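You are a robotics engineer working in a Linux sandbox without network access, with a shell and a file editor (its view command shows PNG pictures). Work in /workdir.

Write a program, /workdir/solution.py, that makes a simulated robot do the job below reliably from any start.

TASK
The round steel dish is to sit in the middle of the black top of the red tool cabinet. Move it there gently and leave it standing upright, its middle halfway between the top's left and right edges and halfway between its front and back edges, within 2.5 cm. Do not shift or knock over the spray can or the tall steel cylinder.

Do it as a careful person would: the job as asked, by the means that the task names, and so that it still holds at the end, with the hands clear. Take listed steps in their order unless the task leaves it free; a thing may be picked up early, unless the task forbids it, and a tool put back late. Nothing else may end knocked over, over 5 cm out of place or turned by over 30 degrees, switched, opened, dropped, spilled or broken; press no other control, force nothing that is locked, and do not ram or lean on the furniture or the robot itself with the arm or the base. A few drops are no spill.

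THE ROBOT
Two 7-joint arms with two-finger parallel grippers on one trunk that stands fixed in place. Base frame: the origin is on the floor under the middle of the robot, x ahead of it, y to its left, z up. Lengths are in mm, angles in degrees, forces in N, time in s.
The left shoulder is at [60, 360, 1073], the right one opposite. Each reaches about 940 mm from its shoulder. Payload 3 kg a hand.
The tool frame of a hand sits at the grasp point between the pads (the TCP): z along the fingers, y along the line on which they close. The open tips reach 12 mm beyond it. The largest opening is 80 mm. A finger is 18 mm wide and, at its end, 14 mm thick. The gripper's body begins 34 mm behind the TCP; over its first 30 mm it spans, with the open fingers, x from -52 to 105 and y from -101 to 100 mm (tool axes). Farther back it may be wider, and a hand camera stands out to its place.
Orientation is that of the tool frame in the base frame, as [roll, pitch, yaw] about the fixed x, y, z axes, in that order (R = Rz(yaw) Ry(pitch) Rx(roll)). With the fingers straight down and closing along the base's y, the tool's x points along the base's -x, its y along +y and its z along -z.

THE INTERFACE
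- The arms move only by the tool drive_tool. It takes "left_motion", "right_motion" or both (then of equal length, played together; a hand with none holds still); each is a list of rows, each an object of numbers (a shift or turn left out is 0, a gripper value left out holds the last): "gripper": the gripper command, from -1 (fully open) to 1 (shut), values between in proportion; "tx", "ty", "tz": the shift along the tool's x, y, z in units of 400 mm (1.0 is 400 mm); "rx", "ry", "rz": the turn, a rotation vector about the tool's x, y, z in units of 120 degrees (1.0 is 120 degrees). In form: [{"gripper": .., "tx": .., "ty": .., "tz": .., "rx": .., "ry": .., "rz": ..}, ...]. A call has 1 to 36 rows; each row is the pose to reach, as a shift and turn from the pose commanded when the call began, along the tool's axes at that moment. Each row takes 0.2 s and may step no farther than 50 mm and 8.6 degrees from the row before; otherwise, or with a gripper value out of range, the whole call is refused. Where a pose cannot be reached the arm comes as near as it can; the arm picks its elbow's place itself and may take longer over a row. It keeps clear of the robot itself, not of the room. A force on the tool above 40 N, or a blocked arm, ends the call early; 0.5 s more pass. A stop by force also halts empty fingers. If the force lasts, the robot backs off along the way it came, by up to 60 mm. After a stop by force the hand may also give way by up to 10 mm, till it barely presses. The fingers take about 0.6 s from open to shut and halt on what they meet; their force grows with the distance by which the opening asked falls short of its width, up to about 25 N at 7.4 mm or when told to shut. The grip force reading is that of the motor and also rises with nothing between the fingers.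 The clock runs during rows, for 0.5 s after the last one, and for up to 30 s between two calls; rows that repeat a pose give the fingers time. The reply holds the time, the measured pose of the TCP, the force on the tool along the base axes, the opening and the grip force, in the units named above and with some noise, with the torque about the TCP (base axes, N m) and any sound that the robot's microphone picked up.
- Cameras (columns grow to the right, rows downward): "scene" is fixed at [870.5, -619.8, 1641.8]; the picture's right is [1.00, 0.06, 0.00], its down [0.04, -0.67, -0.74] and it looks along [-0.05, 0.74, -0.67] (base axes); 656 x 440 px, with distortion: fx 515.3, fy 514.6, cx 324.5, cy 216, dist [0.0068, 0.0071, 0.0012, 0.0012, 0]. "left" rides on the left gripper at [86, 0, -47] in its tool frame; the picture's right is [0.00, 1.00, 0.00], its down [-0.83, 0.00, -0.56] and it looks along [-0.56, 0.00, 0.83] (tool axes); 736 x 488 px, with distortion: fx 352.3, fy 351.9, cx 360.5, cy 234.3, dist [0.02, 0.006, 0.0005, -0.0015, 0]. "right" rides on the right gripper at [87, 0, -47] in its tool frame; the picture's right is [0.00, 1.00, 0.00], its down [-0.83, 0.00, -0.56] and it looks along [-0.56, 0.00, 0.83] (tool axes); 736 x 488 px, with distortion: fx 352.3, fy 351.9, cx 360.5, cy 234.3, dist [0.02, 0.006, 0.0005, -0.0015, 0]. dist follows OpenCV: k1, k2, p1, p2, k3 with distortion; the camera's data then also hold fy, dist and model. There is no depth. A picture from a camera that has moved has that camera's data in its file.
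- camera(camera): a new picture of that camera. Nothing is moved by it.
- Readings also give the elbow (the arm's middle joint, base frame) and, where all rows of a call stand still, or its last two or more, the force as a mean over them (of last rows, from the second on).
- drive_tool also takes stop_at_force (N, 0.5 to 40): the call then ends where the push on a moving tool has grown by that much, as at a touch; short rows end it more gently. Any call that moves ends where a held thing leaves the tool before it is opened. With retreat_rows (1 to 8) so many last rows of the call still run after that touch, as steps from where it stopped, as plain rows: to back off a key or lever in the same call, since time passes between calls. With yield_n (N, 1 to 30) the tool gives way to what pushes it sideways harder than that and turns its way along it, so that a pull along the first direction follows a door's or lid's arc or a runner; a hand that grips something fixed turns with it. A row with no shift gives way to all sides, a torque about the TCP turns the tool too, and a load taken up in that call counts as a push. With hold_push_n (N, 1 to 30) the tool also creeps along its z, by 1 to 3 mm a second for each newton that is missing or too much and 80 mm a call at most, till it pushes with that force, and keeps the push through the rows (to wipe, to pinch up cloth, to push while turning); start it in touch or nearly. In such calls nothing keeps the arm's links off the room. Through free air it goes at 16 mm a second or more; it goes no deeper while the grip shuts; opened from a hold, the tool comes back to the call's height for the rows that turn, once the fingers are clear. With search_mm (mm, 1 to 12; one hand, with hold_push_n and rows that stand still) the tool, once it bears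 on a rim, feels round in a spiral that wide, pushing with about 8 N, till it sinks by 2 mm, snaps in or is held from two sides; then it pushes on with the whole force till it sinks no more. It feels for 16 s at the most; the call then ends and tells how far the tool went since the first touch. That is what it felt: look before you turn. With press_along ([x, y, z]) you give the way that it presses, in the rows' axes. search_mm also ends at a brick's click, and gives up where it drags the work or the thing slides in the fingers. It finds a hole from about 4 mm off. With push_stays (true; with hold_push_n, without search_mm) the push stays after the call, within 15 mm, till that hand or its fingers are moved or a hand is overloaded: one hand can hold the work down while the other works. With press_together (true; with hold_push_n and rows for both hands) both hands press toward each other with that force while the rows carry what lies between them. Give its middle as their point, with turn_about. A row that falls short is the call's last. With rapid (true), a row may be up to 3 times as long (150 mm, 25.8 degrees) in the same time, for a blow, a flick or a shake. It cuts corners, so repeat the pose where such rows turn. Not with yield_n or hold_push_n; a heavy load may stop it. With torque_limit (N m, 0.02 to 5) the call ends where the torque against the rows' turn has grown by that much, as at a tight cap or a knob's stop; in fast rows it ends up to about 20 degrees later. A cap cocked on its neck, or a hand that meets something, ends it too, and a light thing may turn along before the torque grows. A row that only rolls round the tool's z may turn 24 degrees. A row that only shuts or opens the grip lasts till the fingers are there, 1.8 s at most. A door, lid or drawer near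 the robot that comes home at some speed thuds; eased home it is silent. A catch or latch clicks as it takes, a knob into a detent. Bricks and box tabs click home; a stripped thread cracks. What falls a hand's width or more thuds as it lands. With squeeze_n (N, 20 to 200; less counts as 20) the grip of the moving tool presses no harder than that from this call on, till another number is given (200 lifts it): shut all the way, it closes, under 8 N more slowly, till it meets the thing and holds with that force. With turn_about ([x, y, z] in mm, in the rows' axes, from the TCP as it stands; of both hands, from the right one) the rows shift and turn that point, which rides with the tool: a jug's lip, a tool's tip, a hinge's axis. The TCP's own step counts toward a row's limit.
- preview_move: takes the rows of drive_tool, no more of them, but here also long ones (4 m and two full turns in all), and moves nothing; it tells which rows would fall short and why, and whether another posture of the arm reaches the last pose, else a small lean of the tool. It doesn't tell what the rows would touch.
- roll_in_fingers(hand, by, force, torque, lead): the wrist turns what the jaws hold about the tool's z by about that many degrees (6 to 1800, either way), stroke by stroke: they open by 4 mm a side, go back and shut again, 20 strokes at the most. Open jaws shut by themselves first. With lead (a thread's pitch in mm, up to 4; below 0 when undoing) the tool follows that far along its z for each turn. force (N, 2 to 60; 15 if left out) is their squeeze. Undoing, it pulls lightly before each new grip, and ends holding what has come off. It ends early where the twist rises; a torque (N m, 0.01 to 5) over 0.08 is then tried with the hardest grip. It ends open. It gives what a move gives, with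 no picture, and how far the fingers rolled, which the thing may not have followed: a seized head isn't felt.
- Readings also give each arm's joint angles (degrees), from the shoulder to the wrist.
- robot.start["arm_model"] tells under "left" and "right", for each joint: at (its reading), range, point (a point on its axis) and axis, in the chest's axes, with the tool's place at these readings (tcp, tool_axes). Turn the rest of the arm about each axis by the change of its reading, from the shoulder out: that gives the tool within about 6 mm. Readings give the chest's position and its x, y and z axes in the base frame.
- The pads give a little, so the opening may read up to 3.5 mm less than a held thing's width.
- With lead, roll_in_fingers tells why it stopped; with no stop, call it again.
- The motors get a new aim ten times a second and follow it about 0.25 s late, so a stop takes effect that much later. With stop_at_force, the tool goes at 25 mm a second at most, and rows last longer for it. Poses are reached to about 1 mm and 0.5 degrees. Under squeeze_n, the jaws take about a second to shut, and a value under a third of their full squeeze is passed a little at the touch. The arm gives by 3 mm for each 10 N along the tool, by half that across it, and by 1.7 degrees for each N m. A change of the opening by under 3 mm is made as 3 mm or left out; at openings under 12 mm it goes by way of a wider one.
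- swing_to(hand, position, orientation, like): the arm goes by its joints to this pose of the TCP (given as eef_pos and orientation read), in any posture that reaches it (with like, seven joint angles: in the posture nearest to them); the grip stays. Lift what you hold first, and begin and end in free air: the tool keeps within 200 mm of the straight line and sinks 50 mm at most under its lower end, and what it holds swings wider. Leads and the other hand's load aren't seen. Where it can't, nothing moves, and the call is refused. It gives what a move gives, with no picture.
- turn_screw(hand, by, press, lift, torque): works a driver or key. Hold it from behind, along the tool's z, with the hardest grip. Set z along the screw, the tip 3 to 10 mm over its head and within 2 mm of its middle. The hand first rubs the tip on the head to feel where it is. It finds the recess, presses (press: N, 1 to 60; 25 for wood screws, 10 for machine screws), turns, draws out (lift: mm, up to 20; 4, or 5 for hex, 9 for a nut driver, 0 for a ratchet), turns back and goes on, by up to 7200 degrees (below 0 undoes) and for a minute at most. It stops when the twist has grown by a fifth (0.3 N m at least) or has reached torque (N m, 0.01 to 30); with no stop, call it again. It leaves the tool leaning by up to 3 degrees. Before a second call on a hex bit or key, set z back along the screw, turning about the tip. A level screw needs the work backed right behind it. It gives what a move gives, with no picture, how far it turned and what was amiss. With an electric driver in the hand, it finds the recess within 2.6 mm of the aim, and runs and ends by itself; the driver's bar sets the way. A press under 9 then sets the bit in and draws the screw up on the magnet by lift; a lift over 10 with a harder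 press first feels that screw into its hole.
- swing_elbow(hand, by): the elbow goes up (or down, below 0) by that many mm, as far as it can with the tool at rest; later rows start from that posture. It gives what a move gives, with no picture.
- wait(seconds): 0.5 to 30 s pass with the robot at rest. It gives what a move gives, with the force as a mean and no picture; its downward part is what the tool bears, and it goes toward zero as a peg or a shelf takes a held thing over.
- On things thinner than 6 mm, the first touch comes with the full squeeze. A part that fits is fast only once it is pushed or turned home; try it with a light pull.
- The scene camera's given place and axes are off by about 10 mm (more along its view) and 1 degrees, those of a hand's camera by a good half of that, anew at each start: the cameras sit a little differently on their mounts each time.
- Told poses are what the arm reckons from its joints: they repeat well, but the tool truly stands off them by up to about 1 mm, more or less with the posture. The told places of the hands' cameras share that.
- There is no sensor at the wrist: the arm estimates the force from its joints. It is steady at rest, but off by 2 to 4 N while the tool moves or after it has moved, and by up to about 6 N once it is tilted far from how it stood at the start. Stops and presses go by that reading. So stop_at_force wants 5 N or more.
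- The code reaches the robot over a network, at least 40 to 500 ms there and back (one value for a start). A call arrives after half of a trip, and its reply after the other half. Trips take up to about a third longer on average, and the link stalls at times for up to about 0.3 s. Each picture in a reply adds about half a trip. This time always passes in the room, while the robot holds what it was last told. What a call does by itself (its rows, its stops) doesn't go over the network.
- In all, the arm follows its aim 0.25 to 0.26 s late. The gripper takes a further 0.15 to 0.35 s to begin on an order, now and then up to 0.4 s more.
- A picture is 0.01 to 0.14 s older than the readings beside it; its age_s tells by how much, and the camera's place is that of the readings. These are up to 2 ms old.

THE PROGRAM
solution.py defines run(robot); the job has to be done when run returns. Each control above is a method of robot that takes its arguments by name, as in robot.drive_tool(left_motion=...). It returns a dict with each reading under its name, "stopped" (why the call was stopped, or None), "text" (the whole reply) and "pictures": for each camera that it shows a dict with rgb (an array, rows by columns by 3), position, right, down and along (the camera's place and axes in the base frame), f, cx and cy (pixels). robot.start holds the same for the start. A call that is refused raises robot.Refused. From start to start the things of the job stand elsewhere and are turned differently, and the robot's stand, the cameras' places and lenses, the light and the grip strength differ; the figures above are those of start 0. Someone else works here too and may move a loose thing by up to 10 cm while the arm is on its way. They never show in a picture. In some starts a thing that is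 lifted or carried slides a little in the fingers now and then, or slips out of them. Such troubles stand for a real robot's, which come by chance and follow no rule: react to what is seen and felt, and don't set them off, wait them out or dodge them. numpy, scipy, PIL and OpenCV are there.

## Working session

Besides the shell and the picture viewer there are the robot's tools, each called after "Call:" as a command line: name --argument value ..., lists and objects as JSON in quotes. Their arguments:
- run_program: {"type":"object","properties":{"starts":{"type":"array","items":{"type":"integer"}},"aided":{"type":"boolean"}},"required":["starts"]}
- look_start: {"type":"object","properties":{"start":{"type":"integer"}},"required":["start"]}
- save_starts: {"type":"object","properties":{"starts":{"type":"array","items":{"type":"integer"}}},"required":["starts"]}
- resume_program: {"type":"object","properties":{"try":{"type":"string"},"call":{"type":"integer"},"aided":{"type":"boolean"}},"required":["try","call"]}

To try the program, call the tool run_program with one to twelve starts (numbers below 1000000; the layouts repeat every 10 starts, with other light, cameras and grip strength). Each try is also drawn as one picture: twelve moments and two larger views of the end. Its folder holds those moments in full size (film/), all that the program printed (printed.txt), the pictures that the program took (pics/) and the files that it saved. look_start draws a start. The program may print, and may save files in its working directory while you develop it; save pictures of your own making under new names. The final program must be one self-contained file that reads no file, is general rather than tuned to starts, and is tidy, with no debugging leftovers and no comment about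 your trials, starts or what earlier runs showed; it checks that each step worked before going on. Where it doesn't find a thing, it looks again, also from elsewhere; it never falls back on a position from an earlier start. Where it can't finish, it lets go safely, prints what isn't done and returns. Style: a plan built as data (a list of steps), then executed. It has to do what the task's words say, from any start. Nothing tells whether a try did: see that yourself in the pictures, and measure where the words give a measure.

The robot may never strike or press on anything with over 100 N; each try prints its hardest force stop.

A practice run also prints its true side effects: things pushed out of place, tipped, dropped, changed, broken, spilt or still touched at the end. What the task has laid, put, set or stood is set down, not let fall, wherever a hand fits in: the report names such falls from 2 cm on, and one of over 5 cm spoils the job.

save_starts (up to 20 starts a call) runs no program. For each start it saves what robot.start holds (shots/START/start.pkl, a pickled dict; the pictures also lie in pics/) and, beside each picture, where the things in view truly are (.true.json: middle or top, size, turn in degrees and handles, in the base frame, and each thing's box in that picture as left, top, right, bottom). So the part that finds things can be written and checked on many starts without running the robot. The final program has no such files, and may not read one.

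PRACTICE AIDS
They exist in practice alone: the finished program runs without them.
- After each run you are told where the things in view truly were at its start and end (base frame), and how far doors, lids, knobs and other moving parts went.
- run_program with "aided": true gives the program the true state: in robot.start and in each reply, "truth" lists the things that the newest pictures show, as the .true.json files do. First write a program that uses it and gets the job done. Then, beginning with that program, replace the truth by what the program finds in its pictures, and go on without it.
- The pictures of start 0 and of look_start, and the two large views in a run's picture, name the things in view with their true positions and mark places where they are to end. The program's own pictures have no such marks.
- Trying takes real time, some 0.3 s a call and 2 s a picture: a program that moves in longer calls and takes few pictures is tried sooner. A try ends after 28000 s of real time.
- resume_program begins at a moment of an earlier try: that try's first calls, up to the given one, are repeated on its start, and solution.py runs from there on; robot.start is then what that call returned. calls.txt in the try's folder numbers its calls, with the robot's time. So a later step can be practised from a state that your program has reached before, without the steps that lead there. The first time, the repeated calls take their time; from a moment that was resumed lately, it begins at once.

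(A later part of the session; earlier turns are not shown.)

Call:
run_program --starts '[0,1,2,3,4,5,6,7,8,9]' --aided true

```text
start 0: the program ran to its end; ended at 58 s after 40 calls; force stops 0; side effects: none; picture: runs/005_start0/film.png
truly, at the start (base frame, mm): steel parts dish middle [826.0, -40.0, 981.0], turned 82.0 degrees; tool cabinet top top [850.0, 100.0, 960.0], turned -90.0 degrees; penetrating oil can middle [1009.0, 33.0, 1041.0], turned -103.0 degrees; bush drift middle [780.0, 299.0, 1017.0], turned 24.0 degrees; lid middle [1009.0, 33.0, 1113.0], turned -103.0 degrees; top tool cabinet drawer middle [751.0, 100.0, 872.0], slid to 0.0 (shut 0.0, open 375.0)
truly, at the end (base frame, mm): steel parts dish middle [854.0, 107.0, 981.0], turned 90.0 degrees; tool cabinet top top [850.0, 100.0, 960.0], turned -90.0 degrees; penetrating oil can middle [1009.0, 33.0, 1041.0], turned -103.0 degrees; bush drift middle [780.0, 299.0, 1017.0], turned 24.0 degrees
truly, parts that move: top tool cabinet drawer slides from 0 (shut) to 375 (open) mm: 0 at the start, 0 to 0 on the way, 0 at the end; second tool cabinet drawer slides from 0 (shut) to 375 (open) mm: 0 at the start, 0 to 0 on the way, 0 at the end; third tool cabinet drawer slides from 0 (shut) to 375 (open) mm: 0 at the start, 0 to 0 on the way, 0 at the end; fourth tool cabinet drawer slides from 0 (shut) to 375 (open) mm: 0 at the start, 0 to 0 on the way, 0 at the end
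2.6 top ([848.0, 102.2, 952.8], 0.13) [[824.0, -36.0], [1004.0, 37.0], [778.0, 302.0]]
# go above the dish 11.7 l [695.9, 18.3, 1180.3] F [-0.5, 1.4, -0.8] T [0.08, -0.04, 0.07] w 79.9 0.0  []
#    Grip(hand='left', bearing=np.float64(157.1641521462951), flip=1) [20.3, 18.2, 10.1, 84.6, -6.6, 57.7, 99.0]
# check the scene from above 11.7 top ([849.6, 101.4, 958.0], -0.09) [[827.0, -37.0], [1007.0, 33.0], [780.0, 304.0]]
# ready the fingers 16.6 l [695.8, 18.3, 1180.6] F [-1.1, 1.7, -0.4] T [0.09, -0.05, 0.06] w 35.9 0.2  []
# come near the rim 19.0 l [743.9, -0.9, 1049.8] F [-0.6, 1.0, -1.0] T [-0.04, -0.27, 0.25] w 35.9 0.0  []
# check the scene from near 19.0 top ([849.6, 101.4, 957.9], -0.09) [[827.0, -39.0], [1008.0, 33.0], [780.0, 304.0]]
# straddle the wall 25.8 l [764.2, -13.2, 989.2] F [1.5, 1.0, -1.4] T [0.01, 0.08, 0.23] w 35.9 0.0  []
# check the route 25.8 top ([849.6, 101.4, 957.9], -0.09) [[827.0, -39.0], [1008.0, 33.0], [780.0, 304.0]]
# pinch the wall 28.9 l [763.8, -13.6, 989.1] F [-0.9, 0.2, 0.1] T [0.13, 0.11, 0.14] w 4.1 25.1  []
#      truth [-160.3, -0.4, -113.1] [([828.0, -36.0, 982.0], 1)]
# lift the dish 31.1 l [764.8, -11.2, 1011.0] F [0.8, 2.6, -3.2] T [0.08, 0.36, -0.02] w 4.4 25.4  []
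#      truth [-159.7, 0.2, -112.6] [([830.0, -33.0, 1004.0], 0)]
# carry the dish 34.8 l [785.1, 128.4, 1011.4] F [-0.4, 1.6, -2.8] T [0.14, 0.27, -0.01] w 3.7 25.1  []
#      truth [-160.3, 0.1, -112.7] [([853.0, 105.0, 994.0], 3)]
Could not set the dish down: the dish did not come down on the top
# set the dish down 41.2 l [784.8, 128.5, 998.7] F [-0.1, 0.5, -1.3] T [0.19, -0.11, 0.06] w 3.7 25.8 stopped in row 4 (left hand): the force on the tool changed by as much []
#      truth [-160.1, 0.0, -112.8] [([853.0, 107.0, 981.0], 0)]
Could not set the dish down: the dish did not come down on the top
# set the dish down 46.7 l [784.8, 128.9, 998.5] F [0.9, 1.5, -2.2] T [0.09, 0.2, 0.2] w 3.7 25.2 stopped in row 4 (left hand): the force on the tool changed by as much []
#      truth [-160.1, -0.1, -112.9] [([853.0, 107.0, 981.0], 0)]
# let go 49.2 l [785.5, 129.0, 998.3] F [-1.0, 1.7, 0.1] T [-0.1, -0.11, 0.24] w 36.6 0.0  []
#      truth [-160.1, -0.1, -113.0] [([854.0, 107.0, 981.0], 0)]
# withdraw 52.6 l [720.9, 156.2, 1196.7] F [-0.3, 1.6, -0.8] T [0.08, -0.08, 0.19] w 36.6 0.1  []
# stand back and look 56.9 top ([849.7, 101.5, 957.3], -0.09) [[854.0, 110.0], [1006.0, 35.0], [780.0, 302.0]]
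Done: the dish stands 9 mm from the middle of the top.

start 1: the program ran to its end; ended at 45 s after 32 calls; force stops 0; side effects: none; picture: runs/005_start1/film.png
truly, at the start (base frame, mm): steel parts dish middle [757.0, 5.0, 981.0], turned -112.0 degrees; tool cabinet top top [800.0, 150.0, 960.0], turned -90.0 degrees; penetrating oil can middle [915.0, -128.0, 1041.0], turned -97.0 degrees; bush drift middle [687.0, 313.0, 1017.0], turned -39.0 degrees; top tool cabinet drawer middle [701.0, 150.0, 872.0], slid to 0.0 (shut 0.0, open 375.0)
truly, at the end (base frame, mm): steel parts dish middle [799.0, 147.0, 981.0], turned -110.0 degrees; tool cabinet top top [800.0, 150.0, 960.0], turned -90.0 degrees; penetrating oil can middle [915.0, -128.0, 1041.0], turned -97.0 degrees; bush drift middle [687.0, 313.0, 1017.0], turned -39.0 degrees
truly, parts that move: top tool cabinet drawer slides from 0 (shut) to 375 (open) mm: 0 at the start, 0 to 0 on the way, 0 at the end; second tool cabinet drawer slides from 0 (shut) to 375 (open) mm: 0 at the start, 0 to 0 on the way, 0 at the end; third tool cabinet drawer slides from 0 (shut) to 375 (open) mm: 0 at the start, 0 to 0 on the way, 0 at the end; fourth tool cabinet drawer slides from 0 (shut) to 375 (open) mm: 0 at the start, 0 to 0 on the way, 0 at the end
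# stand back and look 2.5 top ([799.2, 145.4, 965.1], -0.46) [[756.0, 2.0], [911.0, -134.0], [687.0, 312.0]]
# go above the dish 10.8 r [637.2, -71.0, 1191.7] F [0.5, 0.9, -0.3] T [-0.08, -0.13, 0.04] w 80.0 0.1  []
#    Grip(hand='right', bearing=np.float64(-148.85432996510397), flip=1) [24.9, 3.4, 1.4, 102.6, 1.8, 54.4, -95.8]
# check the scene from above 10.8 top ([799.7, 148.8, 961.8], -0.05) [[758.0, 5.0], [911.0, -127.0], [686.0, 313.0]]
# ready the fingers 14.7 r [636.3, -71.0, 1192.1] F [0.0, 1.4, 0.0] T [-0.07, -0.11, -0.09] w 36.0 0.1  []
# come near the rim 17.1 r [680.4, -42.6, 1054.1] F [-0.4, -0.3, 0.5] T [0.12, -0.03, -0.11] w 36.0 0.0  []
# check the scene from near 17.1 top ([799.6, 149.2, 961.1], 0.05) [[758.0, 5.0], [912.0, -127.0], [685.0, 313.0]]
# straddle the wall 23.7 r [699.7, -30.1, 992.7] F [0.3, -0.1, 0.6] T [0.08, -0.06, -0.01] w 36.0 0.2  []
# check the route 23.7 top ([799.6, 149.2, 961.1], 0.05) [[758.0, 5.0], [912.0, -127.0], [685.0, 313.0]]
# pinch the wall 26.5 r [699.5, -30.3, 991.2] F [-0.5, -0.4, -0.1] T [-0.13, 0.07, -0.02] w 2.8 22.7  []
#      truth [-159.9, -0.1, -59.3] [([758.0, 7.0, 982.0], 1)]
# lift the dish 28.8 r [699.8, -29.7, 1015.4] F [-0.2, -0.7, -3.9] T [-0.01, 0.03, -0.07] w 2.8 22.9  []
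#      truth [-160.1, 0.2, -58.7] [([758.0, 8.0, 1006.0], 1)]
# carry the dish 32.4 r [739.9, 110.4, 1015.1] F [0.3, -1.0, -3.8] T [-0.02, 0.09, 0.03] w 2.8 22.9  []
#      truth [-159.8, 0.1, -58.7] [([798.0, 148.0, 1006.0], 1)]
# set the dish down 35.3 r [740.2, 110.3, 992.0] F [0.3, 0.2, -2.9] T [-0.03, 0.03, 0.0] w 2.8 23.3  []
#      truth [-159.8, 0.1, -58.7] [([798.0, 148.0, 983.0], 1)]
# let go 38.0 r [741.0, 109.9, 992.0] F [0.9, -1.2, 0.6] T [0.15, -0.02, 0.09] w 36.4 0.1  []
#      truth [-159.8, 0.1, -58.7] [([799.0, 147.0, 981.0], 0)]
# withdraw 41.3 r [678.9, 72.8, 1188.4] F [0.7, 0.3, -0.5] T [0.14, -0.14, -0.06] w 36.4 0.1  []
# stand back and look 44.7 top ([799.8, 149.5, 959.3], 0.06) [[800.0, 147.0], [914.0, -128.0], [688.0, 315.0]]
Done: the dish stands 2 mm from the middle of the top.

start 2: the program ran to its end; ended at 53 s after 32 calls; force stops 0; side effects: none; picture: runs/005_start2/film.png
truly, at the start (base frame, mm): steel parts dish middle [783.0, -14.0, 981.0], turned -1.0 degrees; tool cabinet top top [800.0, 150.0, 960.0], turned -90.0 degrees; penetrating oil can middle [945.0, 82.0, 1041.0], turned -21.0 degrees; bush drift middle [790.0, 448.0, 1017.0], turned 60.0 degrees; press ram middle [750.0, -520.0, 1133.0], slid to -0.0 (shut 0.0, open 45.0); press lever middle [829.0, -580.0, 1270.0], turned to -0.0 degrees (shut 0.0, open 126.0); top tool cabinet drawer middle [701.0, 150.0, 872.0], slid to 0.0 (shut 0.0, open 375.0); slotted anvil middle [752.0, -520.0, 941.0], turned to 0.0 degrees (shut 0.0, open 360.0)
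truly, at the end (base frame, mm): steel parts dish middle [798.0, 147.0, 981.0], turned -5.0 degrees; tool cabinet top top [800.0, 150.0, 960.0], turned -90.0 degrees; penetrating oil can middle [945.0, 82.0, 1041.0], turned -21.0 degrees; bush drift middle [790.0, 448.0, 1017.0], turned 60.0 degrees
truly, parts that move: press ram slides from 0 (shut) to 45 (open) mm: -0 at the start, -0 to -0 on the way, -0 at the end; press lever turns from 0 (shut) to 126 (open) degrees: -0 at the start, -0 to -0 on the way, -0 at the end; top tool cabinet drawer slides from 0 (shut) to 375 (open) mm: 0 at the start, 0 to 0 on the way, 0 at the end; slotted anvil turns from 0 (shut) to 360 (open) degrees: 0 at the start, 0 to 0 on the way, 0 at the end; second tool cabinet drawer slides from 0 (shut) to 375 (open) mm: 0 at the start, 0 to 0 on the way, 0 at the end; third tool cabinet drawer slides from 0 (shut) to 375 (open) mm: 0 at the start, 0 to 0 on the way, 0 at the end; fourth tool cabinet drawer slides from 0 (shut) to 375 (open) mm: 0 at the start, 0 to 0 on the way, 0 at the end
# stand back and look 2.6 top ([798.7, 150.9, 957.5], 0.05) [[783.0, -15.0], [943.0, 83.0], [788.0, 449.0]]
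# go above the dish 11.6 l [653.3, 36.6, 1186.1] F [-0.2, -0.8, 0.8] T [0.0, 0.06, 0.04] w 80.1 0.1  []
#    Grip(hand='left', bearing=np.float64(158.21321614488505), flip=-1) [20.6, 9.0, 9.3, 96.3, -4.9, 55.1, -80.2]
# check the scene from above 11.6 top ([799.6, 151.6, 957.1], 0.09) [[782.0, -14.0], [942.0, 82.0], [789.0, 450.0]]
# ready the fingers 16.4 l [652.8, 36.5, 1186.3] F [-0.2, -0.7, 0.6] T [-0.04, 0.08, 0.02] w 35.9 0.1  []
# come near the rim 18.9 l [697.8, 18.7, 1049.4] F [0.2, -1.5, 0.9] T [0.07, 0.07, 0.06] w 35.9 0.0  []
# check the scene from near 18.9 top ([799.5, 151.7, 957.4], 0.11) [[782.0, -14.0], [942.0, 82.0], [789.0, 450.0]]
# straddle the wall 26.7 l [718.9, 11.0, 988.5] F [0.4, -1.0, 0.5] T [-0.03, 0.05, 0.04] w 35.9 0.0  []
# check the route 26.7 top ([799.5, 151.7, 957.4], 0.11) [[782.0, -14.0], [942.0, 82.0], [789.0, 450.0]]
# pinch the wall 30.3 l [719.0, 11.5, 988.8] F [1.1, 0.0, 1.1] T [-0.01, 0.15, -0.02] w 3.6 27.6  []
#      truth [160.1, 0.2, 67.8] [([781.0, -18.0, 981.0], 1)]
# lift the dish 32.8 l [718.7, 10.6, 1009.5] F [0.2, -0.2, -3.1] T [0.0, 0.19, -0.13] w 3.6 28.5  []
#      truth [160.2, 0.0, 68.3] [([780.0, -19.0, 1002.0], 1)]
# carry the dish 37.1 l [735.1, 175.4, 1010.8] F [-0.5, -0.8, -2.7] T [0.12, 0.16, -0.01] w 3.6 28.2  []
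#      truth [159.9, 0.0, 68.2] [([797.0, 146.0, 1003.0], 1)]
# set the dish down 40.4 l [735.3, 176.0, 988.7] F [-0.1, -0.2, 0.6] T [0.0, 0.27, 0.0] w 3.6 27.8  []
#      truth [159.6, 0.1, 68.2] [([797.0, 147.0, 982.0], 1)]
# let go 43.3 l [735.4, 176.0, 987.6] F [0.2, -0.7, 1.0] T [0.05, 0.14, 0.02] w 36.4 0.1  []
#      truth [159.7, -0.1, 68.2] [([798.0, 147.0, 981.0], 0)]
# withdraw 47.0 l [667.0, 202.5, 1185.0] F [0.5, -1.1, 0.7] T [-0.02, 0.11, -0.14] w 36.4 0.0  []
# stand back and look 51.3 top ([799.5, 151.7, 957.6], 0.14) [[797.0, 148.0], [944.0, 84.0], [789.0, 452.0]]
Done: the dish stands 4 mm from the middle of the top.

start 3: the program ran to its end; ended at 50 s after 33 calls; force stops 0; side effects: none; picture: runs/005_start3/film.png
truly, at the start (base frame, mm): steel parts dish middle [658.0, -28.0, 981.0], turned 147.0 degrees; tool cabinet top top [800.0, 200.0, 960.0], turned -90.0 degrees; penetrating oil can middle [982.0, 59.0, 1041.0], turned -66.0 degrees; bush drift middle [877.0, 451.0, 1017.0], turned 135.0 degrees; top tool cabinet drawer middle [701.0, 200.0, 872.0], slid to 0.0 (shut 0.0, open 375.0)
truly, at the end (base frame, mm): steel parts dish middle [799.0, 200.0, 981.0], turned 145.0 degrees; tool cabinet top top [800.0, 200.0, 960.0], turned -90.0 degrees; penetrating oil can middle [982.0, 59.0, 1041.0], turned -66.0 degrees; bush drift middle [877.0, 451.0, 1017.0], turned 135.0 degrees
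truly, parts that move: top tool cabinet drawer slides from 0 (shut) to 375 (open) mm: 0 at the start, 0 to 0 on the way, 0 at the end; press ram slides from 0 (shut) to 45 (open) mm: -0 at the start, -0 to -0 on the way, -0 at the end; sun gear bush slides from 0 (shut) to 15 (open) mm: 0 at the start, 0 to 0 on the way, 0 at the end; second tool cabinet drawer slides from 0 (shut) to 375 (open) mm: 0 at the start, 0 to 0 on the way, 0 at the end; third tool cabinet drawer slides from 0 (shut) to 375 (open) mm: 0 at the start, 0 to 0 on the way, 0 at the end; fourth tool cabinet drawer slides from 0 (shut) to 375 (open) mm: 0 at the start, 0 to 0 on the way, 0 at the end
# stand back and look 2.6 top ([796.7, 203.7, 953.8], 0.58) [[657.0, -26.0], [978.0, 66.0], [870.0, 458.0]]
# go above the dish 11.3 l [526.8, 27.5, 1182.1] F [-1.0, -0.1, -0.8] T [-0.1, -0.08, 0.03] w 79.9 0.0  []
#    Grip(hand='left', bearing=np.float64(157.88393865648257), flip=1) [2.0, -10.7, 32.6, 118.3, 1.7, 51.4, 102.1]
# check the scene from above 11.3 top ([799.0, 199.6, 959.0], 0.18) [[660.0, -27.0], [979.0, 58.0], [876.0, 456.0]]
# ready the fingers 15.4 l [526.9, 27.8, 1182.1] F [-0.8, -0.4, -1.0] T [-0.07, -0.05, 0.03] w 36.0 0.1  []
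# come near the rim 17.9 l [576.1, 6.8, 1051.4] F [-0.8, -0.6, -1.2] T [-0.08, -0.04, -0.06] w 36.0 0.1  []
# check the scene from near 17.9 top ([799.3, 199.8, 959.0], 0.15) [[658.0, -29.0], [980.0, 58.0], [877.0, 456.0]]
# straddle the wall 26.0 l [593.4, -2.0, 995.4] F [-2.1, -0.7, -1.3] T [-0.04, -0.27, 0.03] w 36.0 0.0  []
# check the route 26.0 top ([799.3, 199.8, 959.0], 0.15) [[658.0, -29.0], [980.0, 58.0], [877.0, 456.0]]
# pinch the wall 29.0 l [593.5, -1.6, 995.2] F [-0.7, 0.0, -0.6] T [-0.1, -0.14, 0.06] w 2.7 23.2  []
#      truth [-160.4, 0.0, -112.0] [([657.0, -30.0, 981.0], 1)]
# lift the dish 31.2 l [594.5, -2.4, 1017.6] F [-1.4, 0.0, -3.4] T [0.05, 0.14, 0.05] w 2.7 23.4  []
#      truth [-159.7, 0.1, -112.1] [([658.0, -31.0, 1005.0], 1)]
# carry the dish 37.3 l [735.1, 228.3, 1017.8] F [-1.8, 0.0, -4.4] T [-0.08, -0.07, 0.05] w 2.7 23.1  []
#      truth [-159.7, 0.2, -112.2] [([798.0, 200.0, 1005.0], 1)]
# set the dish down 40.3 l [734.9, 228.5, 995.0] F [-0.8, -0.2, -1.5] T [0.03, -0.14, 0.04] w 2.7 22.8  []
#      truth [-159.9, 0.1, -112.2] [([798.0, 200.0, 982.0], 1)]
# let go 42.7 l [734.7, 228.7, 994.2] F [-0.9, 0.0, -0.3] T [-0.04, -0.19, 0.04] w 36.4 0.0  []
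#      truth [-160.0, 0.0, -112.2] [([799.0, 200.0, 981.0], 0)]
# withdraw 46.1 l [668.0, 255.2, 1192.2] F [-0.9, -0.4, -1.9] T [0.01, -0.21, -0.1] w 36.4 0.1  []
# stand back and look 49.8 top ([800.3, 200.2, 957.4], 0.0) [[800.0, 202.0], [980.0, 58.0], [878.0, 454.0]]
Done: the dish stands 2 mm from the middle of the top.

start 4: the program ran to its end; ended at 47 s after 32 calls; force stops 0; side effects: none; picture: runs/005_start4/film.png
truly, at the start (base frame, mm): steel parts dish middle [663.0, 31.0, 981.0], turned 162.0 degrees; tool cabinet top top [800.0, 100.0, 960.0], turned -90.0 degrees; penetrating oil can middle [946.0, -112.0, 1041.0], turned -34.0 degrees; bush drift middle [733.0, 302.0, 1017.0], turned 157.0 degrees; lid middle [946.0, -112.0, 1113.0], turned -34.0 degrees
truly, at the end (base frame, mm): steel parts dish middle [801.0, 98.0, 981.0], turned 155.0 degrees; tool cabinet top top [800.0, 100.0, 960.0], turned -90.0 degrees; penetrating oil can middle [946.0, -112.0, 1041.0], turned -34.0 degrees; bush drift middle [733.0, 302.0, 1017.0], turned 157.0 degrees
truly, parts that move: top tool cabinet drawer slides from 0 (shut) to 375 (open) mm: 0 at the start, 0 to 0 on the way, 0 at the end; second tool cabinet drawer slides from 0 (shut) to 375 (open) mm: 0 at the start, 0 to 0 on the way, 0 at the end; third tool cabinet drawer slides from 0 (shut) to 375 (open) mm: 0 at the start, 0 to 0 on the way, 0 at the end; fourth tool cabinet drawer slides from 0 (shut) to 375 (open) mm: 0 at the start, 0 to 0 on the way, 0 at the end
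# stand back and look 2.6 top ([800.2, 99.1, 960.7], 0.1) [[664.0, 29.0], [947.0, -113.0], [734.0, 303.0]]
# go above the dish 11.0 r [546.0, -45.5, 1189.5] F [0.7, -1.5, -0.1] T [0.07, 0.03, 0.01] w 79.9 0.1  []
#    Grip(hand='right', bearing=np.float64(-147.75489097086864), flip=1) [27.0, -8.5, 5.6, 117.0, 1.0, 51.5, -90.2]
# check the scene from above 11.0 top ([800.3, 99.6, 957.6], 0.02) [[664.0, 32.0], [954.0, -122.0], [736.0, 296.0]]
# ready the fingers 16.0 r [546.1, -45.6, 1188.7] F [0.6, -1.6, 0.4] T [0.08, 0.07, 0.0] w 36.0 0.0  []
# come near the rim 18.4 r [588.0, -17.6, 1050.4] F [0.2, -3.4, 1.8] T [0.1, 0.07, 0.11] w 36.0 0.1  []
# check the scene from near 18.4 top ([800.6, 99.1, 957.6], -0.09) [[667.0, 25.0], [954.0, -123.0], [735.0, 295.0]]
# straddle the wall 25.1 r [609.2, -10.2, 988.4] F [0.2, 0.0, 2.0] T [-0.05, 0.09, 0.01] w 36.0 0.0  []
# check the route 25.1 top ([800.6, 99.1, 957.6], -0.09) [[667.0, 25.0], [954.0, -123.0], [735.0, 295.0]]
# pinch the wall 27.9 r [609.0, -9.8, 989.1] F [-0.6, 1.1, 3.0] T [-0.09, 0.0, 0.09] w 4.0 34.8  []
#      truth [-159.7, -0.4, -57.4] [([667.0, 25.0, 983.0], 2)]
# lift the dish 29.9 r [609.0, -11.8, 1009.0] F [1.4, -0.5, -1.8] T [-0.1, 0.29, -0.1] w 4.0 34.9  []
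#      truth [-160.2, 0.2, -58.2] [([668.0, 22.0, 1002.0], 3)]
# carry the dish 33.6 r [742.1, 63.1, 1011.1] F [0.3, -0.2, -1.8] T [-0.29, 0.2, 0.01] w 4.0 35.1  []
#      truth [-160.1, 0.2, -57.7] [([800.0, 98.0, 1004.0], 3)]
# set the dish down 36.5 r [742.8, 62.9, 989.1] F [1.4, -0.7, 3.6] T [-0.24, 0.09, 0.17] w 4.0 35.3  []
#      truth [-159.6, -0.2, -57.7] [([801.0, 97.0, 983.0], 2)]
# let go 40.0 r [742.8, 62.8, 989.6] F [1.6, -1.2, 2.0] T [-0.07, 0.21, 0.08] w 36.0 0.0  []
#      truth [-159.8, -0.3, -57.6] [([801.0, 98.0, 981.0], 0)]
# withdraw 43.2 r [682.1, 25.1, 1184.5] F [-0.4, -2.0, 0.8] T [0.19, -0.04, -0.16] w 36.0 0.0  []
# stand back and look 46.8 top ([800.4, 99.4, 958.0], -0.11) [[802.0, 97.0], [944.0, -111.0], [735.0, 304.0]]
Done: the dish stands 3 mm from the middle of the top.

start 5: the program ran to its end; ended at 49 s after 32 calls; force stops 0; side effects: none; picture: runs/005_start5/film.png
truly, at the start (base frame, mm): steel parts dish middle [722.0, 8.0, 981.0], turned -165.0 degrees; tool cabinet top top [850.0, 150.0, 960.0], turned -90.0 degrees; penetrating oil can middle [967.0, -28.0, 1041.0], turned -160.0 degrees; bush drift middle [674.0, 320.0, 1017.0], turned 54.0 degrees; top tool cabinet drawer middle [751.0, 150.0, 872.0], slid to 0.0 (shut 0.0, open 375.0); lid middle [967.0, -28.0, 1113.0], turned -160.0 degrees; press ram middle [800.0, -520.0, 1133.0], slid to -0.0 (shut 0.0, open 45.0)
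truly, at the end (base frame, mm): steel parts dish middle [852.0, 151.0, 981.0], turned -163.0 degrees; tool cabinet top top [850.0, 150.0, 960.0], turned -90.0 degrees; penetrating oil can middle [967.0, -28.0, 1041.0], turned -160.0 degrees; bush drift middle [674.0, 320.0, 1017.0], turned 54.0 degrees
truly, parts that move: top tool cabinet drawer slides from 0 (shut) to 375 (open) mm: 0 at the start, 0 to 0 on the way, 0 at the end; press ram slides from 0 (shut) to 45 (open) mm: -0 at the start, -0 to -0 on the way, -0 at the end; second tool cabinet drawer slides from 0 (shut) to 375 (open) mm: 0 at the start, 0 to 0 on the way, 0 at the end; third tool cabinet drawer slides from 0 (shut) to 375 (open) mm: 0 at the start, 0 to 0 on the way, 0 at the end; fourth tool cabinet drawer slides from 0 (shut) to 375 (open) mm: 0 at the start, 0 to 0 on the way, 0 at the end
# stand back and look 2.6 top ([849.5, 148.4, 962.1], -0.11) [[721.0, 7.0], [965.0, -30.0], [674.0, 321.0]]
# go above the dish 10.6 l [591.9, 56.5, 1190.6] F [-0.2, 0.2, -0.7] T [-0.09, -0.18, 0.18] w 80.1 0.1  []
#    Grip(hand='left', bearing=np.float64(158.71677506429725), flip=-1) [21.5, -2.7, 8.7, 110.3, -3.1, 52.4, -79.5]
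# check the scene from above 10.6 top ([848.5, 149.8, 963.3], 0.15) [[721.0, 7.0], [965.0, -30.0], [672.0, 323.0]]
# ready the fingers 14.9 l [591.7, 57.2, 1191.0] F [-0.7, -0.3, 0.3] T [0.08, -0.26, 0.1] w 35.9 0.1  []
# come near the rim 17.4 l [637.8, 39.5, 1055.5] F [-2.7, -0.2, 0.8] T [0.04, -0.59, 0.17] w 35.9 0.1  []
# check the scene from near 17.4 top ([848.8, 150.2, 962.5], 0.15) [[721.0, 8.0], [965.0, -30.0], [670.0, 324.0]]
# straddle the wall 24.6 l [657.0, 32.7, 993.3] F [-1.7, 0.3, 1.1] T [0.06, -0.41, 0.15] w 35.9 0.0  []
# check the route 24.6 top ([848.8, 150.2, 962.5], 0.15) [[721.0, 8.0], [965.0, -30.0], [670.0, 324.0]]
# pinch the wall 27.6 l [657.1, 32.5, 993.5] F [-1.5, -0.5, 1.4] T [0.09, -0.41, 0.09] w 2.6 43.4  []
#      truth [160.1, -0.1, 68.7] [([723.0, 10.0, 982.0], 1)]
# lift the dish 30.0 l [657.6, 32.9, 1015.3] F [0.3, -0.3, -3.1] T [0.28, 0.05, -0.01] w 2.6 43.4  []
#      truth [159.8, 0.3, 68.7] [([723.0, 11.0, 1004.0], 1)]
# carry the dish 34.6 l [786.4, 172.9, 1015.4] F [-1.2, -1.5, -2.3] T [0.11, -0.35, 0.08] w 2.6 42.7  []
#      truth [159.8, 0.1, 68.7] [([851.0, 151.0, 1004.0], 1)]
# set the dish down 37.8 l [786.4, 172.8, 993.7] F [-0.9, -1.3, 0.5] T [0.36, -0.15, 0.06] w 2.6 42.8  []
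#      truth [159.9, -0.1, 68.7] [([852.0, 151.0, 982.0], 1)]
# let go 40.4 l [786.4, 172.5, 992.8] F [-1.0, -1.4, 1.0] T [0.29, -0.29, 0.11] w 35.6 0.0  []
#      truth [159.9, -0.2, 68.7] [([852.0, 151.0, 981.0], 0)]
# withdraw 44.0 l [719.2, 198.8, 1190.0] F [-1.2, -0.8, 0.1] T [0.11, -0.51, -0.11] w 35.6 0.1  []
# stand back and look 48.3 top ([848.9, 149.8, 962.1], 0.1) [[851.0, 152.0], [965.0, -28.0], [673.0, 321.0]]
Done: the dish stands 3 mm from the middle of the top.

start 6: the program ran to its end; ended at 49 s after 32 calls; force stops 0; side effects: none; picture: runs/005_start6/film.png
truly, at the start (base frame, mm): steel parts dish middle [721.0, 177.0, 981.0], turned 92.0 degrees; tool cabinet top top [800.0, 150.0, 960.0], turned -90.0 degrees; penetrating oil can middle [931.0, 205.0, 1041.0], turned 178.0 degrees; bush drift middle [656.0, 374.0, 1017.0], turned -177.0 degrees; press ram middle [750.0, -520.0, 1133.0], slid to -0.0 (shut 0.0, open 45.0)
truly, at the end (base frame, mm): steel parts dish middle [799.0, 152.0, 981.0], turned 99.0 degrees; tool cabinet top top [800.0, 150.0, 960.0], turned -90.0 degrees; penetrating oil can middle [931.0, 205.0, 1041.0], turned 178.0 degrees; bush drift middle [656.0, 374.0, 1017.0], turned -177.0 degrees
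truly, parts that move: press ram slides from 0 (shut) to 45 (open) mm: -0 at the start, -0 to -0 on the way, -0 at the end; top tool cabinet drawer slides from 0 (shut) to 375 (open) mm: 0 at the start, 0 to 0 on the way, 0 at the end; second tool cabinet drawer slides from 0 (shut) to 375 (open) mm: 0 at the start, 0 to 0 on the way, 0 at the end; third tool cabinet drawer slides from 0 (shut) to 375 (open) mm: 0 at the start, 0 to 0 on the way, 0 at the end; fourth tool cabinet drawer slides from 0 (shut) to 375 (open) mm: 0 at the start, 0 to 0 on the way, 0 at the end
# stand back and look 2.6 top ([797.1, 149.5, 960.6], 0.21) [[717.0, 177.0], [925.0, 206.0], [652.0, 377.0]]
# go above the dish 12.3 l [582.6, 215.2, 1188.7] F [0.8, -0.5, -1.2] T [-0.14, -0.05, 0.05] w 80.0 0.2  []
#    Grip(hand='left', bearing=np.float64(164.242478091552), flip=1) [-2.1, -15.5, 16.0, 123.6, 6.1, 51.4, 85.0]
# check the scene from above 12.3 top ([799.6, 149.0, 960.7], -0.03) [[722.0, 179.0], [930.0, 201.0], [656.0, 379.0]]
# ready the fingers 17.3 l [582.7, 215.2, 1188.7] F [0.6, -0.8, -0.5] T [-0.07, -0.07, 0.07] w 36.0 0.0  []
# come near the rim 19.8 l [634.2, 203.0, 1052.6] F [1.4, 0.5, 1.3] T [-0.19, 0.17, -0.1] w 36.0 0.1  []
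# check the scene from near 19.8 top ([799.9, 149.3, 960.3], -0.04) [[722.0, 179.0], [930.0, 201.0], [656.0, 379.0]]
# straddle the wall 26.6 l [657.1, 197.8, 991.9] F [-1.3, -0.2, 1.1] T [-0.11, -0.02, 0.09] w 36.0 0.0  []
# check the route 26.6 top ([799.9, 149.3, 960.3], -0.04) [[722.0, 179.0], [930.0, 201.0], [654.0, 379.0]]
# pinch the wall 29.6 l [657.2, 197.3, 992.1] F [0.1, 0.7, 2.2] T [-0.04, -0.02, 0.05] w 2.5 37.9  []
#      truth [-160.0, 0.5, -105.8] [([724.0, 183.0, 982.0], 2)]
# lift the dish 31.9 l [656.0, 198.5, 1013.8] F [0.4, -0.8, -4.4] T [-0.03, 0.19, -0.15] w 2.5 37.8  []
#      truth [-160.1, -0.3, -105.7] [([723.0, 184.0, 1003.0], 3)]
# carry the dish 34.4 l [731.5, 167.9, 1013.8] F [-1.4, 0.7, -3.5] T [-0.04, -0.03, -0.04] w 2.5 38.2  []
#      truth [-159.7, -0.2, -106.0] [([798.0, 153.0, 1004.0], 3)]
# set the dish down 37.7 l [731.6, 167.5, 992.6] F [0.6, -0.1, -0.7] T [0.03, 0.15, 0.0] w 2.5 37.7 stopped in row 11 (left hand): the force on the tool changed by as muc []
#      truth [-159.9, -0.1, -106.0] [([799.0, 153.0, 983.0], 2)]
# let go 40.2 l [731.4, 167.3, 992.2] F [0.5, -0.7, -1.4] T [-0.02, -0.06, 0.01] w 35.6 0.1  []
#      truth [-160.0, -0.1, -106.0] [([799.0, 152.0, 981.0], 0)]
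# withdraw 43.7 l [662.3, 187.5, 1189.5] F [1.2, 0.5, -2.3] T [-0.1, -0.03, -0.1] w 35.6 0.0  []
# stand back and look 48.0 top ([799.7, 149.0, 961.2], -0.01) [[800.0, 153.0], [930.0, 203.0], [656.0, 375.0]]
Done: the dish stands 4 mm from the middle of the top.

start 7: the program ran to its end; ended at 62 s after 32 calls; force stops 0; side effects: none; picture: runs/005_start7/film.png
truly, at the start (base frame, mm): steel parts dish middle [769.0, -11.0, 981.0], turned 65.0 degrees; tool cabinet top top [850.0, 200.0, 960.0], turned -90.0 degrees; penetrating oil can middle [929.0, -28.0, 1041.0], turned -44.0 degrees; bush drift middle [868.0, 372.0, 1017.0], turned -57.0 degrees; press ram middle [800.0, -470.0, 1133.0], slid to -0.0 (shut 0.0, open 45.0); press lever middle [879.0, -530.0, 1270.0], turned to -0.0 degrees (shut 0.0, open 126.0); lid middle [929.0, -28.0, 1113.0], turned -44.0 degrees; slotted anvil middle [802.0, -470.0, 941.0], turned to 0.0 degrees (shut 0.0, open 360.0); sun gear bush middle [580.0, -540.0, 945.0], slid to 0.0 (shut 0.0, open 15.0)
truly, at the end (base frame, mm): steel parts dish middle [851.0, 202.0, 981.0], turned 70.0 degrees; tool cabinet top top [850.0, 200.0, 960.0], turned -90.0 degrees; penetrating oil can middle [929.0, -28.0, 1041.0], turned -44.0 degrees; bush drift middle [868.0, 372.0, 1017.0], turned -57.0 degrees
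truly, parts that move: press ram slides from 0 (shut) to 45 (open) mm: -0 at the start, -0 to -0 on the way, -0 at the end; press lever turns from 0 (shut) to 126 (open) degrees: -0 at the start, -0 to -0 on the way, -0 at the end; slotted anvil turns from 0 (shut) to 360 (open) degrees: 0 at the start, 0 to 0 on the way, 0 at the end; sun gear bush slides from 0 (shut) to 15 (open) mm: 0 at the start, 0 to 0 on the way, 0 at the end; top tool cabinet drawer slides from 0 (shut) to 375 (open) mm: 0 at the start, 0 to 0 on the way, 0 at the end; second tool cabinet drawer slides from 0 (shut) to 375 (open) mm: 0 at the start, 0 to 0 on the way, 0 at the end; third tool cabinet drawer slides from 0 (shut) to 375 (open) mm: 0 at the start, 0 to 0 on the way, 0 at the end; fourth tool cabinet drawer slides from 0 (shut) to 375 (open) mm: 0 at the start, 0 to 0 on the way, 0 at the end
# stand back and look 2.7 top ([849.7, 198.3, 961.7], -0.11) [[769.0, -14.0], [927.0, -28.0], [870.0, 372.0]]
# go above the dish 14.2 l [638.7, 33.7, 1190.0] F [-0.4, 2.8, 0.1] T [-0.15, 0.06, -0.05] w 80.0 0.1  []
#    Grip(hand='left', bearing=np.float64(160.34825219294947), flip=1) [16.5, 6.9, 14.5, 98.7, -6.9, 54.8, 104.1]
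# check the scene from above 14.2 top ([849.1, 198.8, 960.0], -0.07) [[769.0, -13.0], [927.0, -29.0], [869.0, 373.0]]
# ready the fingers 20.5 l [638.6, 33.6, 1190.1] F [-0.5, 2.8, 0.2] T [-0.16, 0.06, -0.05] w 36.0 0.1  []
# come near the rim 23.3 l [683.4, 16.7, 1052.1] F [1.4, 0.1, 0.7] T [-0.01, 0.21, 0.02] w 36.0 0.1  []
# check the scene from near 23.3 top ([849.1, 198.8, 960.1], -0.05) [[771.0, -11.0], [927.0, -29.0], [867.0, 371.0]]
# straddle the wall 31.4 l [705.4, 12.4, 990.8] F [0.3, 1.2, 0.6] T [-0.02, 0.19, 0.02] w 36.0 0.1  []
# check the route 31.4 top ([849.1, 198.8, 960.1], -0.05) [[771.0, -11.0], [927.0, -29.0], [867.0, 371.0]]
# pinch the wall 35.4 l [705.3, 12.1, 991.2] F [0.2, -0.1, 1.2] T [0.1, 0.2, -0.02] w 2.8 27.1  []
#      truth [-160.5, 0.1, -110.1] [([771.0, -7.0, 982.0], 1)]
# lift the dish 38.3 l [707.5, 12.6, 1012.1] F [0.0, -0.2, -4.0] T [0.24, 0.35, -0.23] w 2.8 27.2  []
#      truth [-160.2, -0.1, -109.6] [([773.0, -6.0, 1003.0], 1)]
# carry the dish 44.1 l [785.3, 221.4, 1012.2] F [1.1, 0.9, -2.6] T [0.07, 0.28, -0.06] w 2.8 26.8  []
#      truth [-159.8, -0.2, -109.2] [([851.0, 203.0, 1003.0], 2)]
# set the dish down 47.9 l [785.0, 221.1, 991.0] F [0.4, 1.5, -1.9] T [0.03, 0.46, -0.16] w 2.8 26.9  []
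#      truth [-159.7, -0.1, -109.1] [([851.0, 203.0, 982.0], 2)]
# let go 51.4 l [784.9, 221.0, 989.7] F [0.2, 2.0, -1.0] T [-0.13, 0.28, -0.16] w 36.4 0.1  []
#      truth [-159.7, 0.0, -109.6] [([851.0, 202.0, 981.0], 0)]
# withdraw 55.6 l [717.0, 246.0, 1186.8] F [1.7, 1.1, -1.1] T [-0.21, 0.45, -0.1] w 36.4 0.0  []
# stand back and look 59.8 top ([849.7, 199.4, 958.1], -0.01) [[852.0, 201.0], [926.0, -29.0], [868.0, 373.0]]
Done: the dish stands 3 mm from the middle of the top.

start 8: the program ran to its end; ended at 48 s after 32 calls; force stops 0; side effects: none; picture: runs/005_start8/film.png
truly, at the start (base frame, mm): steel parts dish middle [816.0, 40.0, 981.0], turned -39.0 degrees; tool cabinet top top [850.0, 200.0, 960.0], turned -90.0 degrees; penetrating oil can middle [1036.0, 164.0, 1041.0], turned 47.0 degrees; bush drift middle [731.0, 366.0, 1017.0], turned 21.0 degrees; press ram middle [800.0, -470.0, 1133.0], slid to -0.0 (shut 0.0, open 45.0)
truly, at the end (base frame, mm): steel parts dish middle [848.0, 207.0, 981.0], turned -31.0 degrees; tool cabinet top top [850.0, 200.0, 960.0], turned -90.0 degrees; penetrating oil can middle [1036.0, 164.0, 1041.0], turned 47.0 degrees; bush drift middle [731.0, 366.0, 1017.0], turned 21.0 degrees
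truly, parts that move: press ram slides from 0 (shut) to 45 (open) mm: -0 at the start, -0 to -0 on the way, -0 at the end; top tool cabinet drawer slides from 0 (shut) to 375 (open) mm: 0 at the start, 0 to 0 on the way, 0 at the end; second tool cabinet drawer slides from 0 (shut) to 375 (open) mm: 0 at the start, 0 to 0 on the way, 0 at the end; third tool cabinet drawer slides from 0 (shut) to 375 (open) mm: 0 at the start, 0 to 0 on the way, 0 at the end; fourth tool cabinet drawer slides from 0 (shut) to 375 (open) mm: 0 at the start, 0 to 0 on the way, 0 at the end
# stand back and look 2.6 top ([848.2, 201.7, 959.2], 0.17) [[817.0, 42.0], [1032.0, 166.0], [730.0, 369.0]]
# go above the dish 12.1 l [684.8, 83.0, 1188.6] F [-0.6, 1.8, 0.4] T [-0.11, -0.04, 0.05] w 80.0 0.1  []
#    Grip(hand='left', bearing=np.float64(162.84759378826996), flip=1) [14.3, 10.5, 11.2, 94.2, -5.6, 55.7, 100.1]
# check the scene from above 12.1 top ([851.3, 198.9, 958.8], -0.07) [[819.0, 41.0], [1035.0, 163.0], [734.0, 369.0]]
# ready the fingers 15.9 l [684.8, 83.2, 1188.2] F [-0.8, 1.7, 1.2] T [-0.13, -0.07, 0.06] w 35.8 0.1  []
# come near the rim 18.3 l [733.1, 67.6, 1051.4] F [0.2, 2.0, -0.7] T [-0.22, -0.01, -0.06] w 35.8 0.0  []
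# check the scene from near 18.3 top ([851.4, 199.1, 958.7], -0.06) [[819.0, 41.0], [1035.0, 161.0], [732.0, 367.0]]
# straddle the wall 24.9 l [754.1, 62.0, 989.2] F [-0.3, 1.5, -0.7] T [-0.09, -0.04, 0.03] w 35.8 0.1  []
# check the route 24.9 top ([851.4, 199.1, 958.7], -0.06) [[819.0, 41.0], [1035.0, 161.0], [732.0, 367.0]]
# pinch the wall 28.1 l [753.8, 62.0, 988.8] F [-2.0, -0.1, 0.3] T [0.01, -0.08, 0.01] w 3.2 27.1  []
#      truth [-160.3, 0.3, -106.9] [([820.0, 47.0, 982.0], 1)]
# lift the dish 30.5 l [754.5, 61.1, 1010.8] F [-1.1, 2.2, -4.6] T [-0.23, -0.04, -0.17] w 3.2 26.5  []
#      truth [-160.2, -0.1, -107.3] [([820.0, 46.0, 1003.0], 2)]
# carry the dish 34.5 l [782.8, 221.8, 1011.2] F [0.7, 2.4, -3.6] T [-0.19, 0.13, -0.03] w 3.2 26.9  []
#      truth [-159.8, -0.2, -107.0] [([849.0, 208.0, 1004.0], 2)]
# set the dish down 37.4 l [782.8, 222.0, 989.1] F [-1.8, 3.3, -3.0] T [-0.23, -0.16, 0.1] w 3.2 27.0  []
#      truth [-159.5, 0.0, -107.0] [([848.0, 207.0, 982.0], 1)]
# let go 40.0 l [782.8, 221.9, 988.5] F [-1.7, 2.9, -1.9] T [-0.26, -0.26, 0.1] w 36.2 0.1  []
#      truth [-159.6, 0.1, -107.0] [([848.0, 207.0, 981.0], 0)]
# withdraw 43.4 l [713.3, 243.3, 1186.0] F [0.6, 1.8, 0.0] T [-0.19, -0.02, -0.17] w 36.2 0.0  []
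# stand back and look 47.2 top ([851.4, 199.1, 958.8], -0.06) [[851.0, 207.0], [1035.0, 163.0], [734.0, 367.0]]
Done: the dish stands 8 mm from the middle of the top.

start 9: the program ran to its end; ended at 54 s after 40 calls; force stops 0; side effects: none; picture: runs/005_start9/film.png
truly, at the start (base frame, mm): steel parts dish middle [807.0, -46.0, 981.0], turned -72.0 degrees; tool cabinet top top [800.0, 150.0, 960.0], turned -90.0 degrees; penetrating oil can middle [978.0, -8.0, 1041.0], turned -104.0 degrees; bush drift middle [604.0, 366.0, 1017.0], turned -62.0 degrees; top tool cabinet drawer middle [701.0, 150.0, 872.0], slid to 0.0 (shut 0.0, open 375.0)
truly, at the end (base frame, mm): steel parts dish middle [802.0, 148.0, 981.0], turned -69.0 degrees; tool cabinet top top [800.0, 150.0, 960.0], turned -90.0 degrees; penetrating oil can middle [978.0, -8.0, 1041.0], turned -104.0 degrees; bush drift middle [604.0, 366.0, 1017.0], turned -62.0 degrees
truly, parts that move: top tool cabinet drawer slides from 0 (shut) to 375 (open) mm: 0 at the start, 0 to 0 on the way, 0 at the end; press ram slides from 0 (shut) to 45 (open) mm: -0 at the start, -0 to -0 on the way, -0 at the end; second tool cabinet drawer slides from 0 (shut) to 375 (open) mm: 0 at the start, 0 to 0 on the way, 0 at the end; third tool cabinet drawer slides from 0 (shut) to 375 (open) mm: 0 at the start, 0 to 0 on the way, 0 at the end; fourth tool cabinet drawer slides from 0 (shut) to 375 (open) mm: 0 at the start, 0 to 0 on the way, 0 at the end
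# stand back and look 2.6 top ([799.3, 145.9, 956.6], -0.31) [[806.0, -50.0], [974.0, -13.0], [604.0, 367.0]]
# go above the dish 10.2 l [677.7, 1.9, 1186.2] F [0.8, -0.4, 1.8] T [-0.08, 0.15, -0.16] w 80.0 0.0  []
#    Grip(hand='left', bearing=np.float64(157.20698035485788), flip=-1) [18.6, 16.6, 14.1, 86.3, -8.0, 57.6, -78.3]
# check the scene from above 10.2 top ([800.5, 149.5, 959.9], -0.02) [[808.0, -47.0], [976.0, -11.0], [607.0, 376.0]]
# ready the fingers 14.0 l [678.1, 2.8, 1186.2] F [0.8, -0.1, 1.6] T [-0.03, 0.13, -0.18] w 36.1 0.2  []
# come near the rim 16.4 l [725.1, -11.1, 1051.6] F [1.0, 1.1, 1.7] T [-0.24, 0.14, -0.01] w 36.1 0.0  []
# check the scene from near 16.4 top ([800.4, 149.6, 960.5], 0.02) [[809.0, -46.0], [976.0, -10.0], [604.0, 368.0]]
# straddle the wall 23.2 l [746.0, -20.0, 991.7] F [0.1, -0.8, 1.9] T [0.09, 0.27, -0.1] w 36.1 0.0  []
# check the route 23.2 top ([800.4, 149.6, 960.5], 0.02) [[809.0, -46.0], [976.0, -10.0], [604.0, 368.0]]
# pinch the wall 26.0 l [745.2, -20.8, 991.1] F [0.4, -2.5, 2.0] T [0.24, 0.07, -0.12] w 4.6 25.4  []
#      truth [160.2, 0.0, 67.0] [([809.0, -46.0, 981.0], 0)]
# lift the dish 28.3 l [746.3, -18.9, 1013.8] F [0.2, -0.5, -2.5] T [0.12, 0.23, -0.23] w 4.4 26.3  []
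#      truth [160.2, 0.1, 67.2] [([812.0, -44.0, 998.0], 0)]
# carry the dish 32.6 l [736.4, 172.7, 1013.4] F [1.1, -0.2, -2.7] T [0.05, 0.27, -0.12] w 4.4 25.7  []
#      truth [159.8, 0.1, 67.6] [([803.0, 148.0, 997.0], 0)]
Could not set the dish down: the dish did not come down on the top
# set the dish down 38.9 l [735.5, 172.7, 997.1] F [1.7, -0.1, 0.3] T [0.28, 0.29, -0.1] w 4.4 25.7 stopped in row 3 (left hand): the force on the tool changed by as much []
#      truth [159.7, 0.1, 67.6] [([802.0, 148.0, 981.0], 0)]
Could not set the dish down: the dish did not come down on the top
# set the dish down 43.5 l [735.6, 172.8, 997.1] F [0.7, 0.3, -0.2] T [0.0, 0.26, -0.15] w 4.4 25.8 stopped in row 2 (left hand): the force on the tool changed by as much []
#      truth [159.8, 0.1, 67.6] [([802.0, 148.0, 981.0], 0)]
# let go 46.0 l [735.8, 172.8, 997.3] F [0.5, 0.0, 1.5] T [0.06, 0.09, -0.06] w 36.3 0.0  []
#      truth [159.8, 0.0, 67.6] [([802.0, 148.0, 981.0], 0)]
# withdraw 49.3 l [668.4, 200.4, 1194.5] F [0.9, -0.1, 1.8] T [0.08, 0.04, -0.23] w 36.3 0.0  []
# stand back and look 53.4 top ([800.8, 149.3, 960.7], 0.01) [[803.0, 147.0], [977.0, -9.0], [605.0, 367.0]]
Done: the dish stands 3 mm from the middle of the top.
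```

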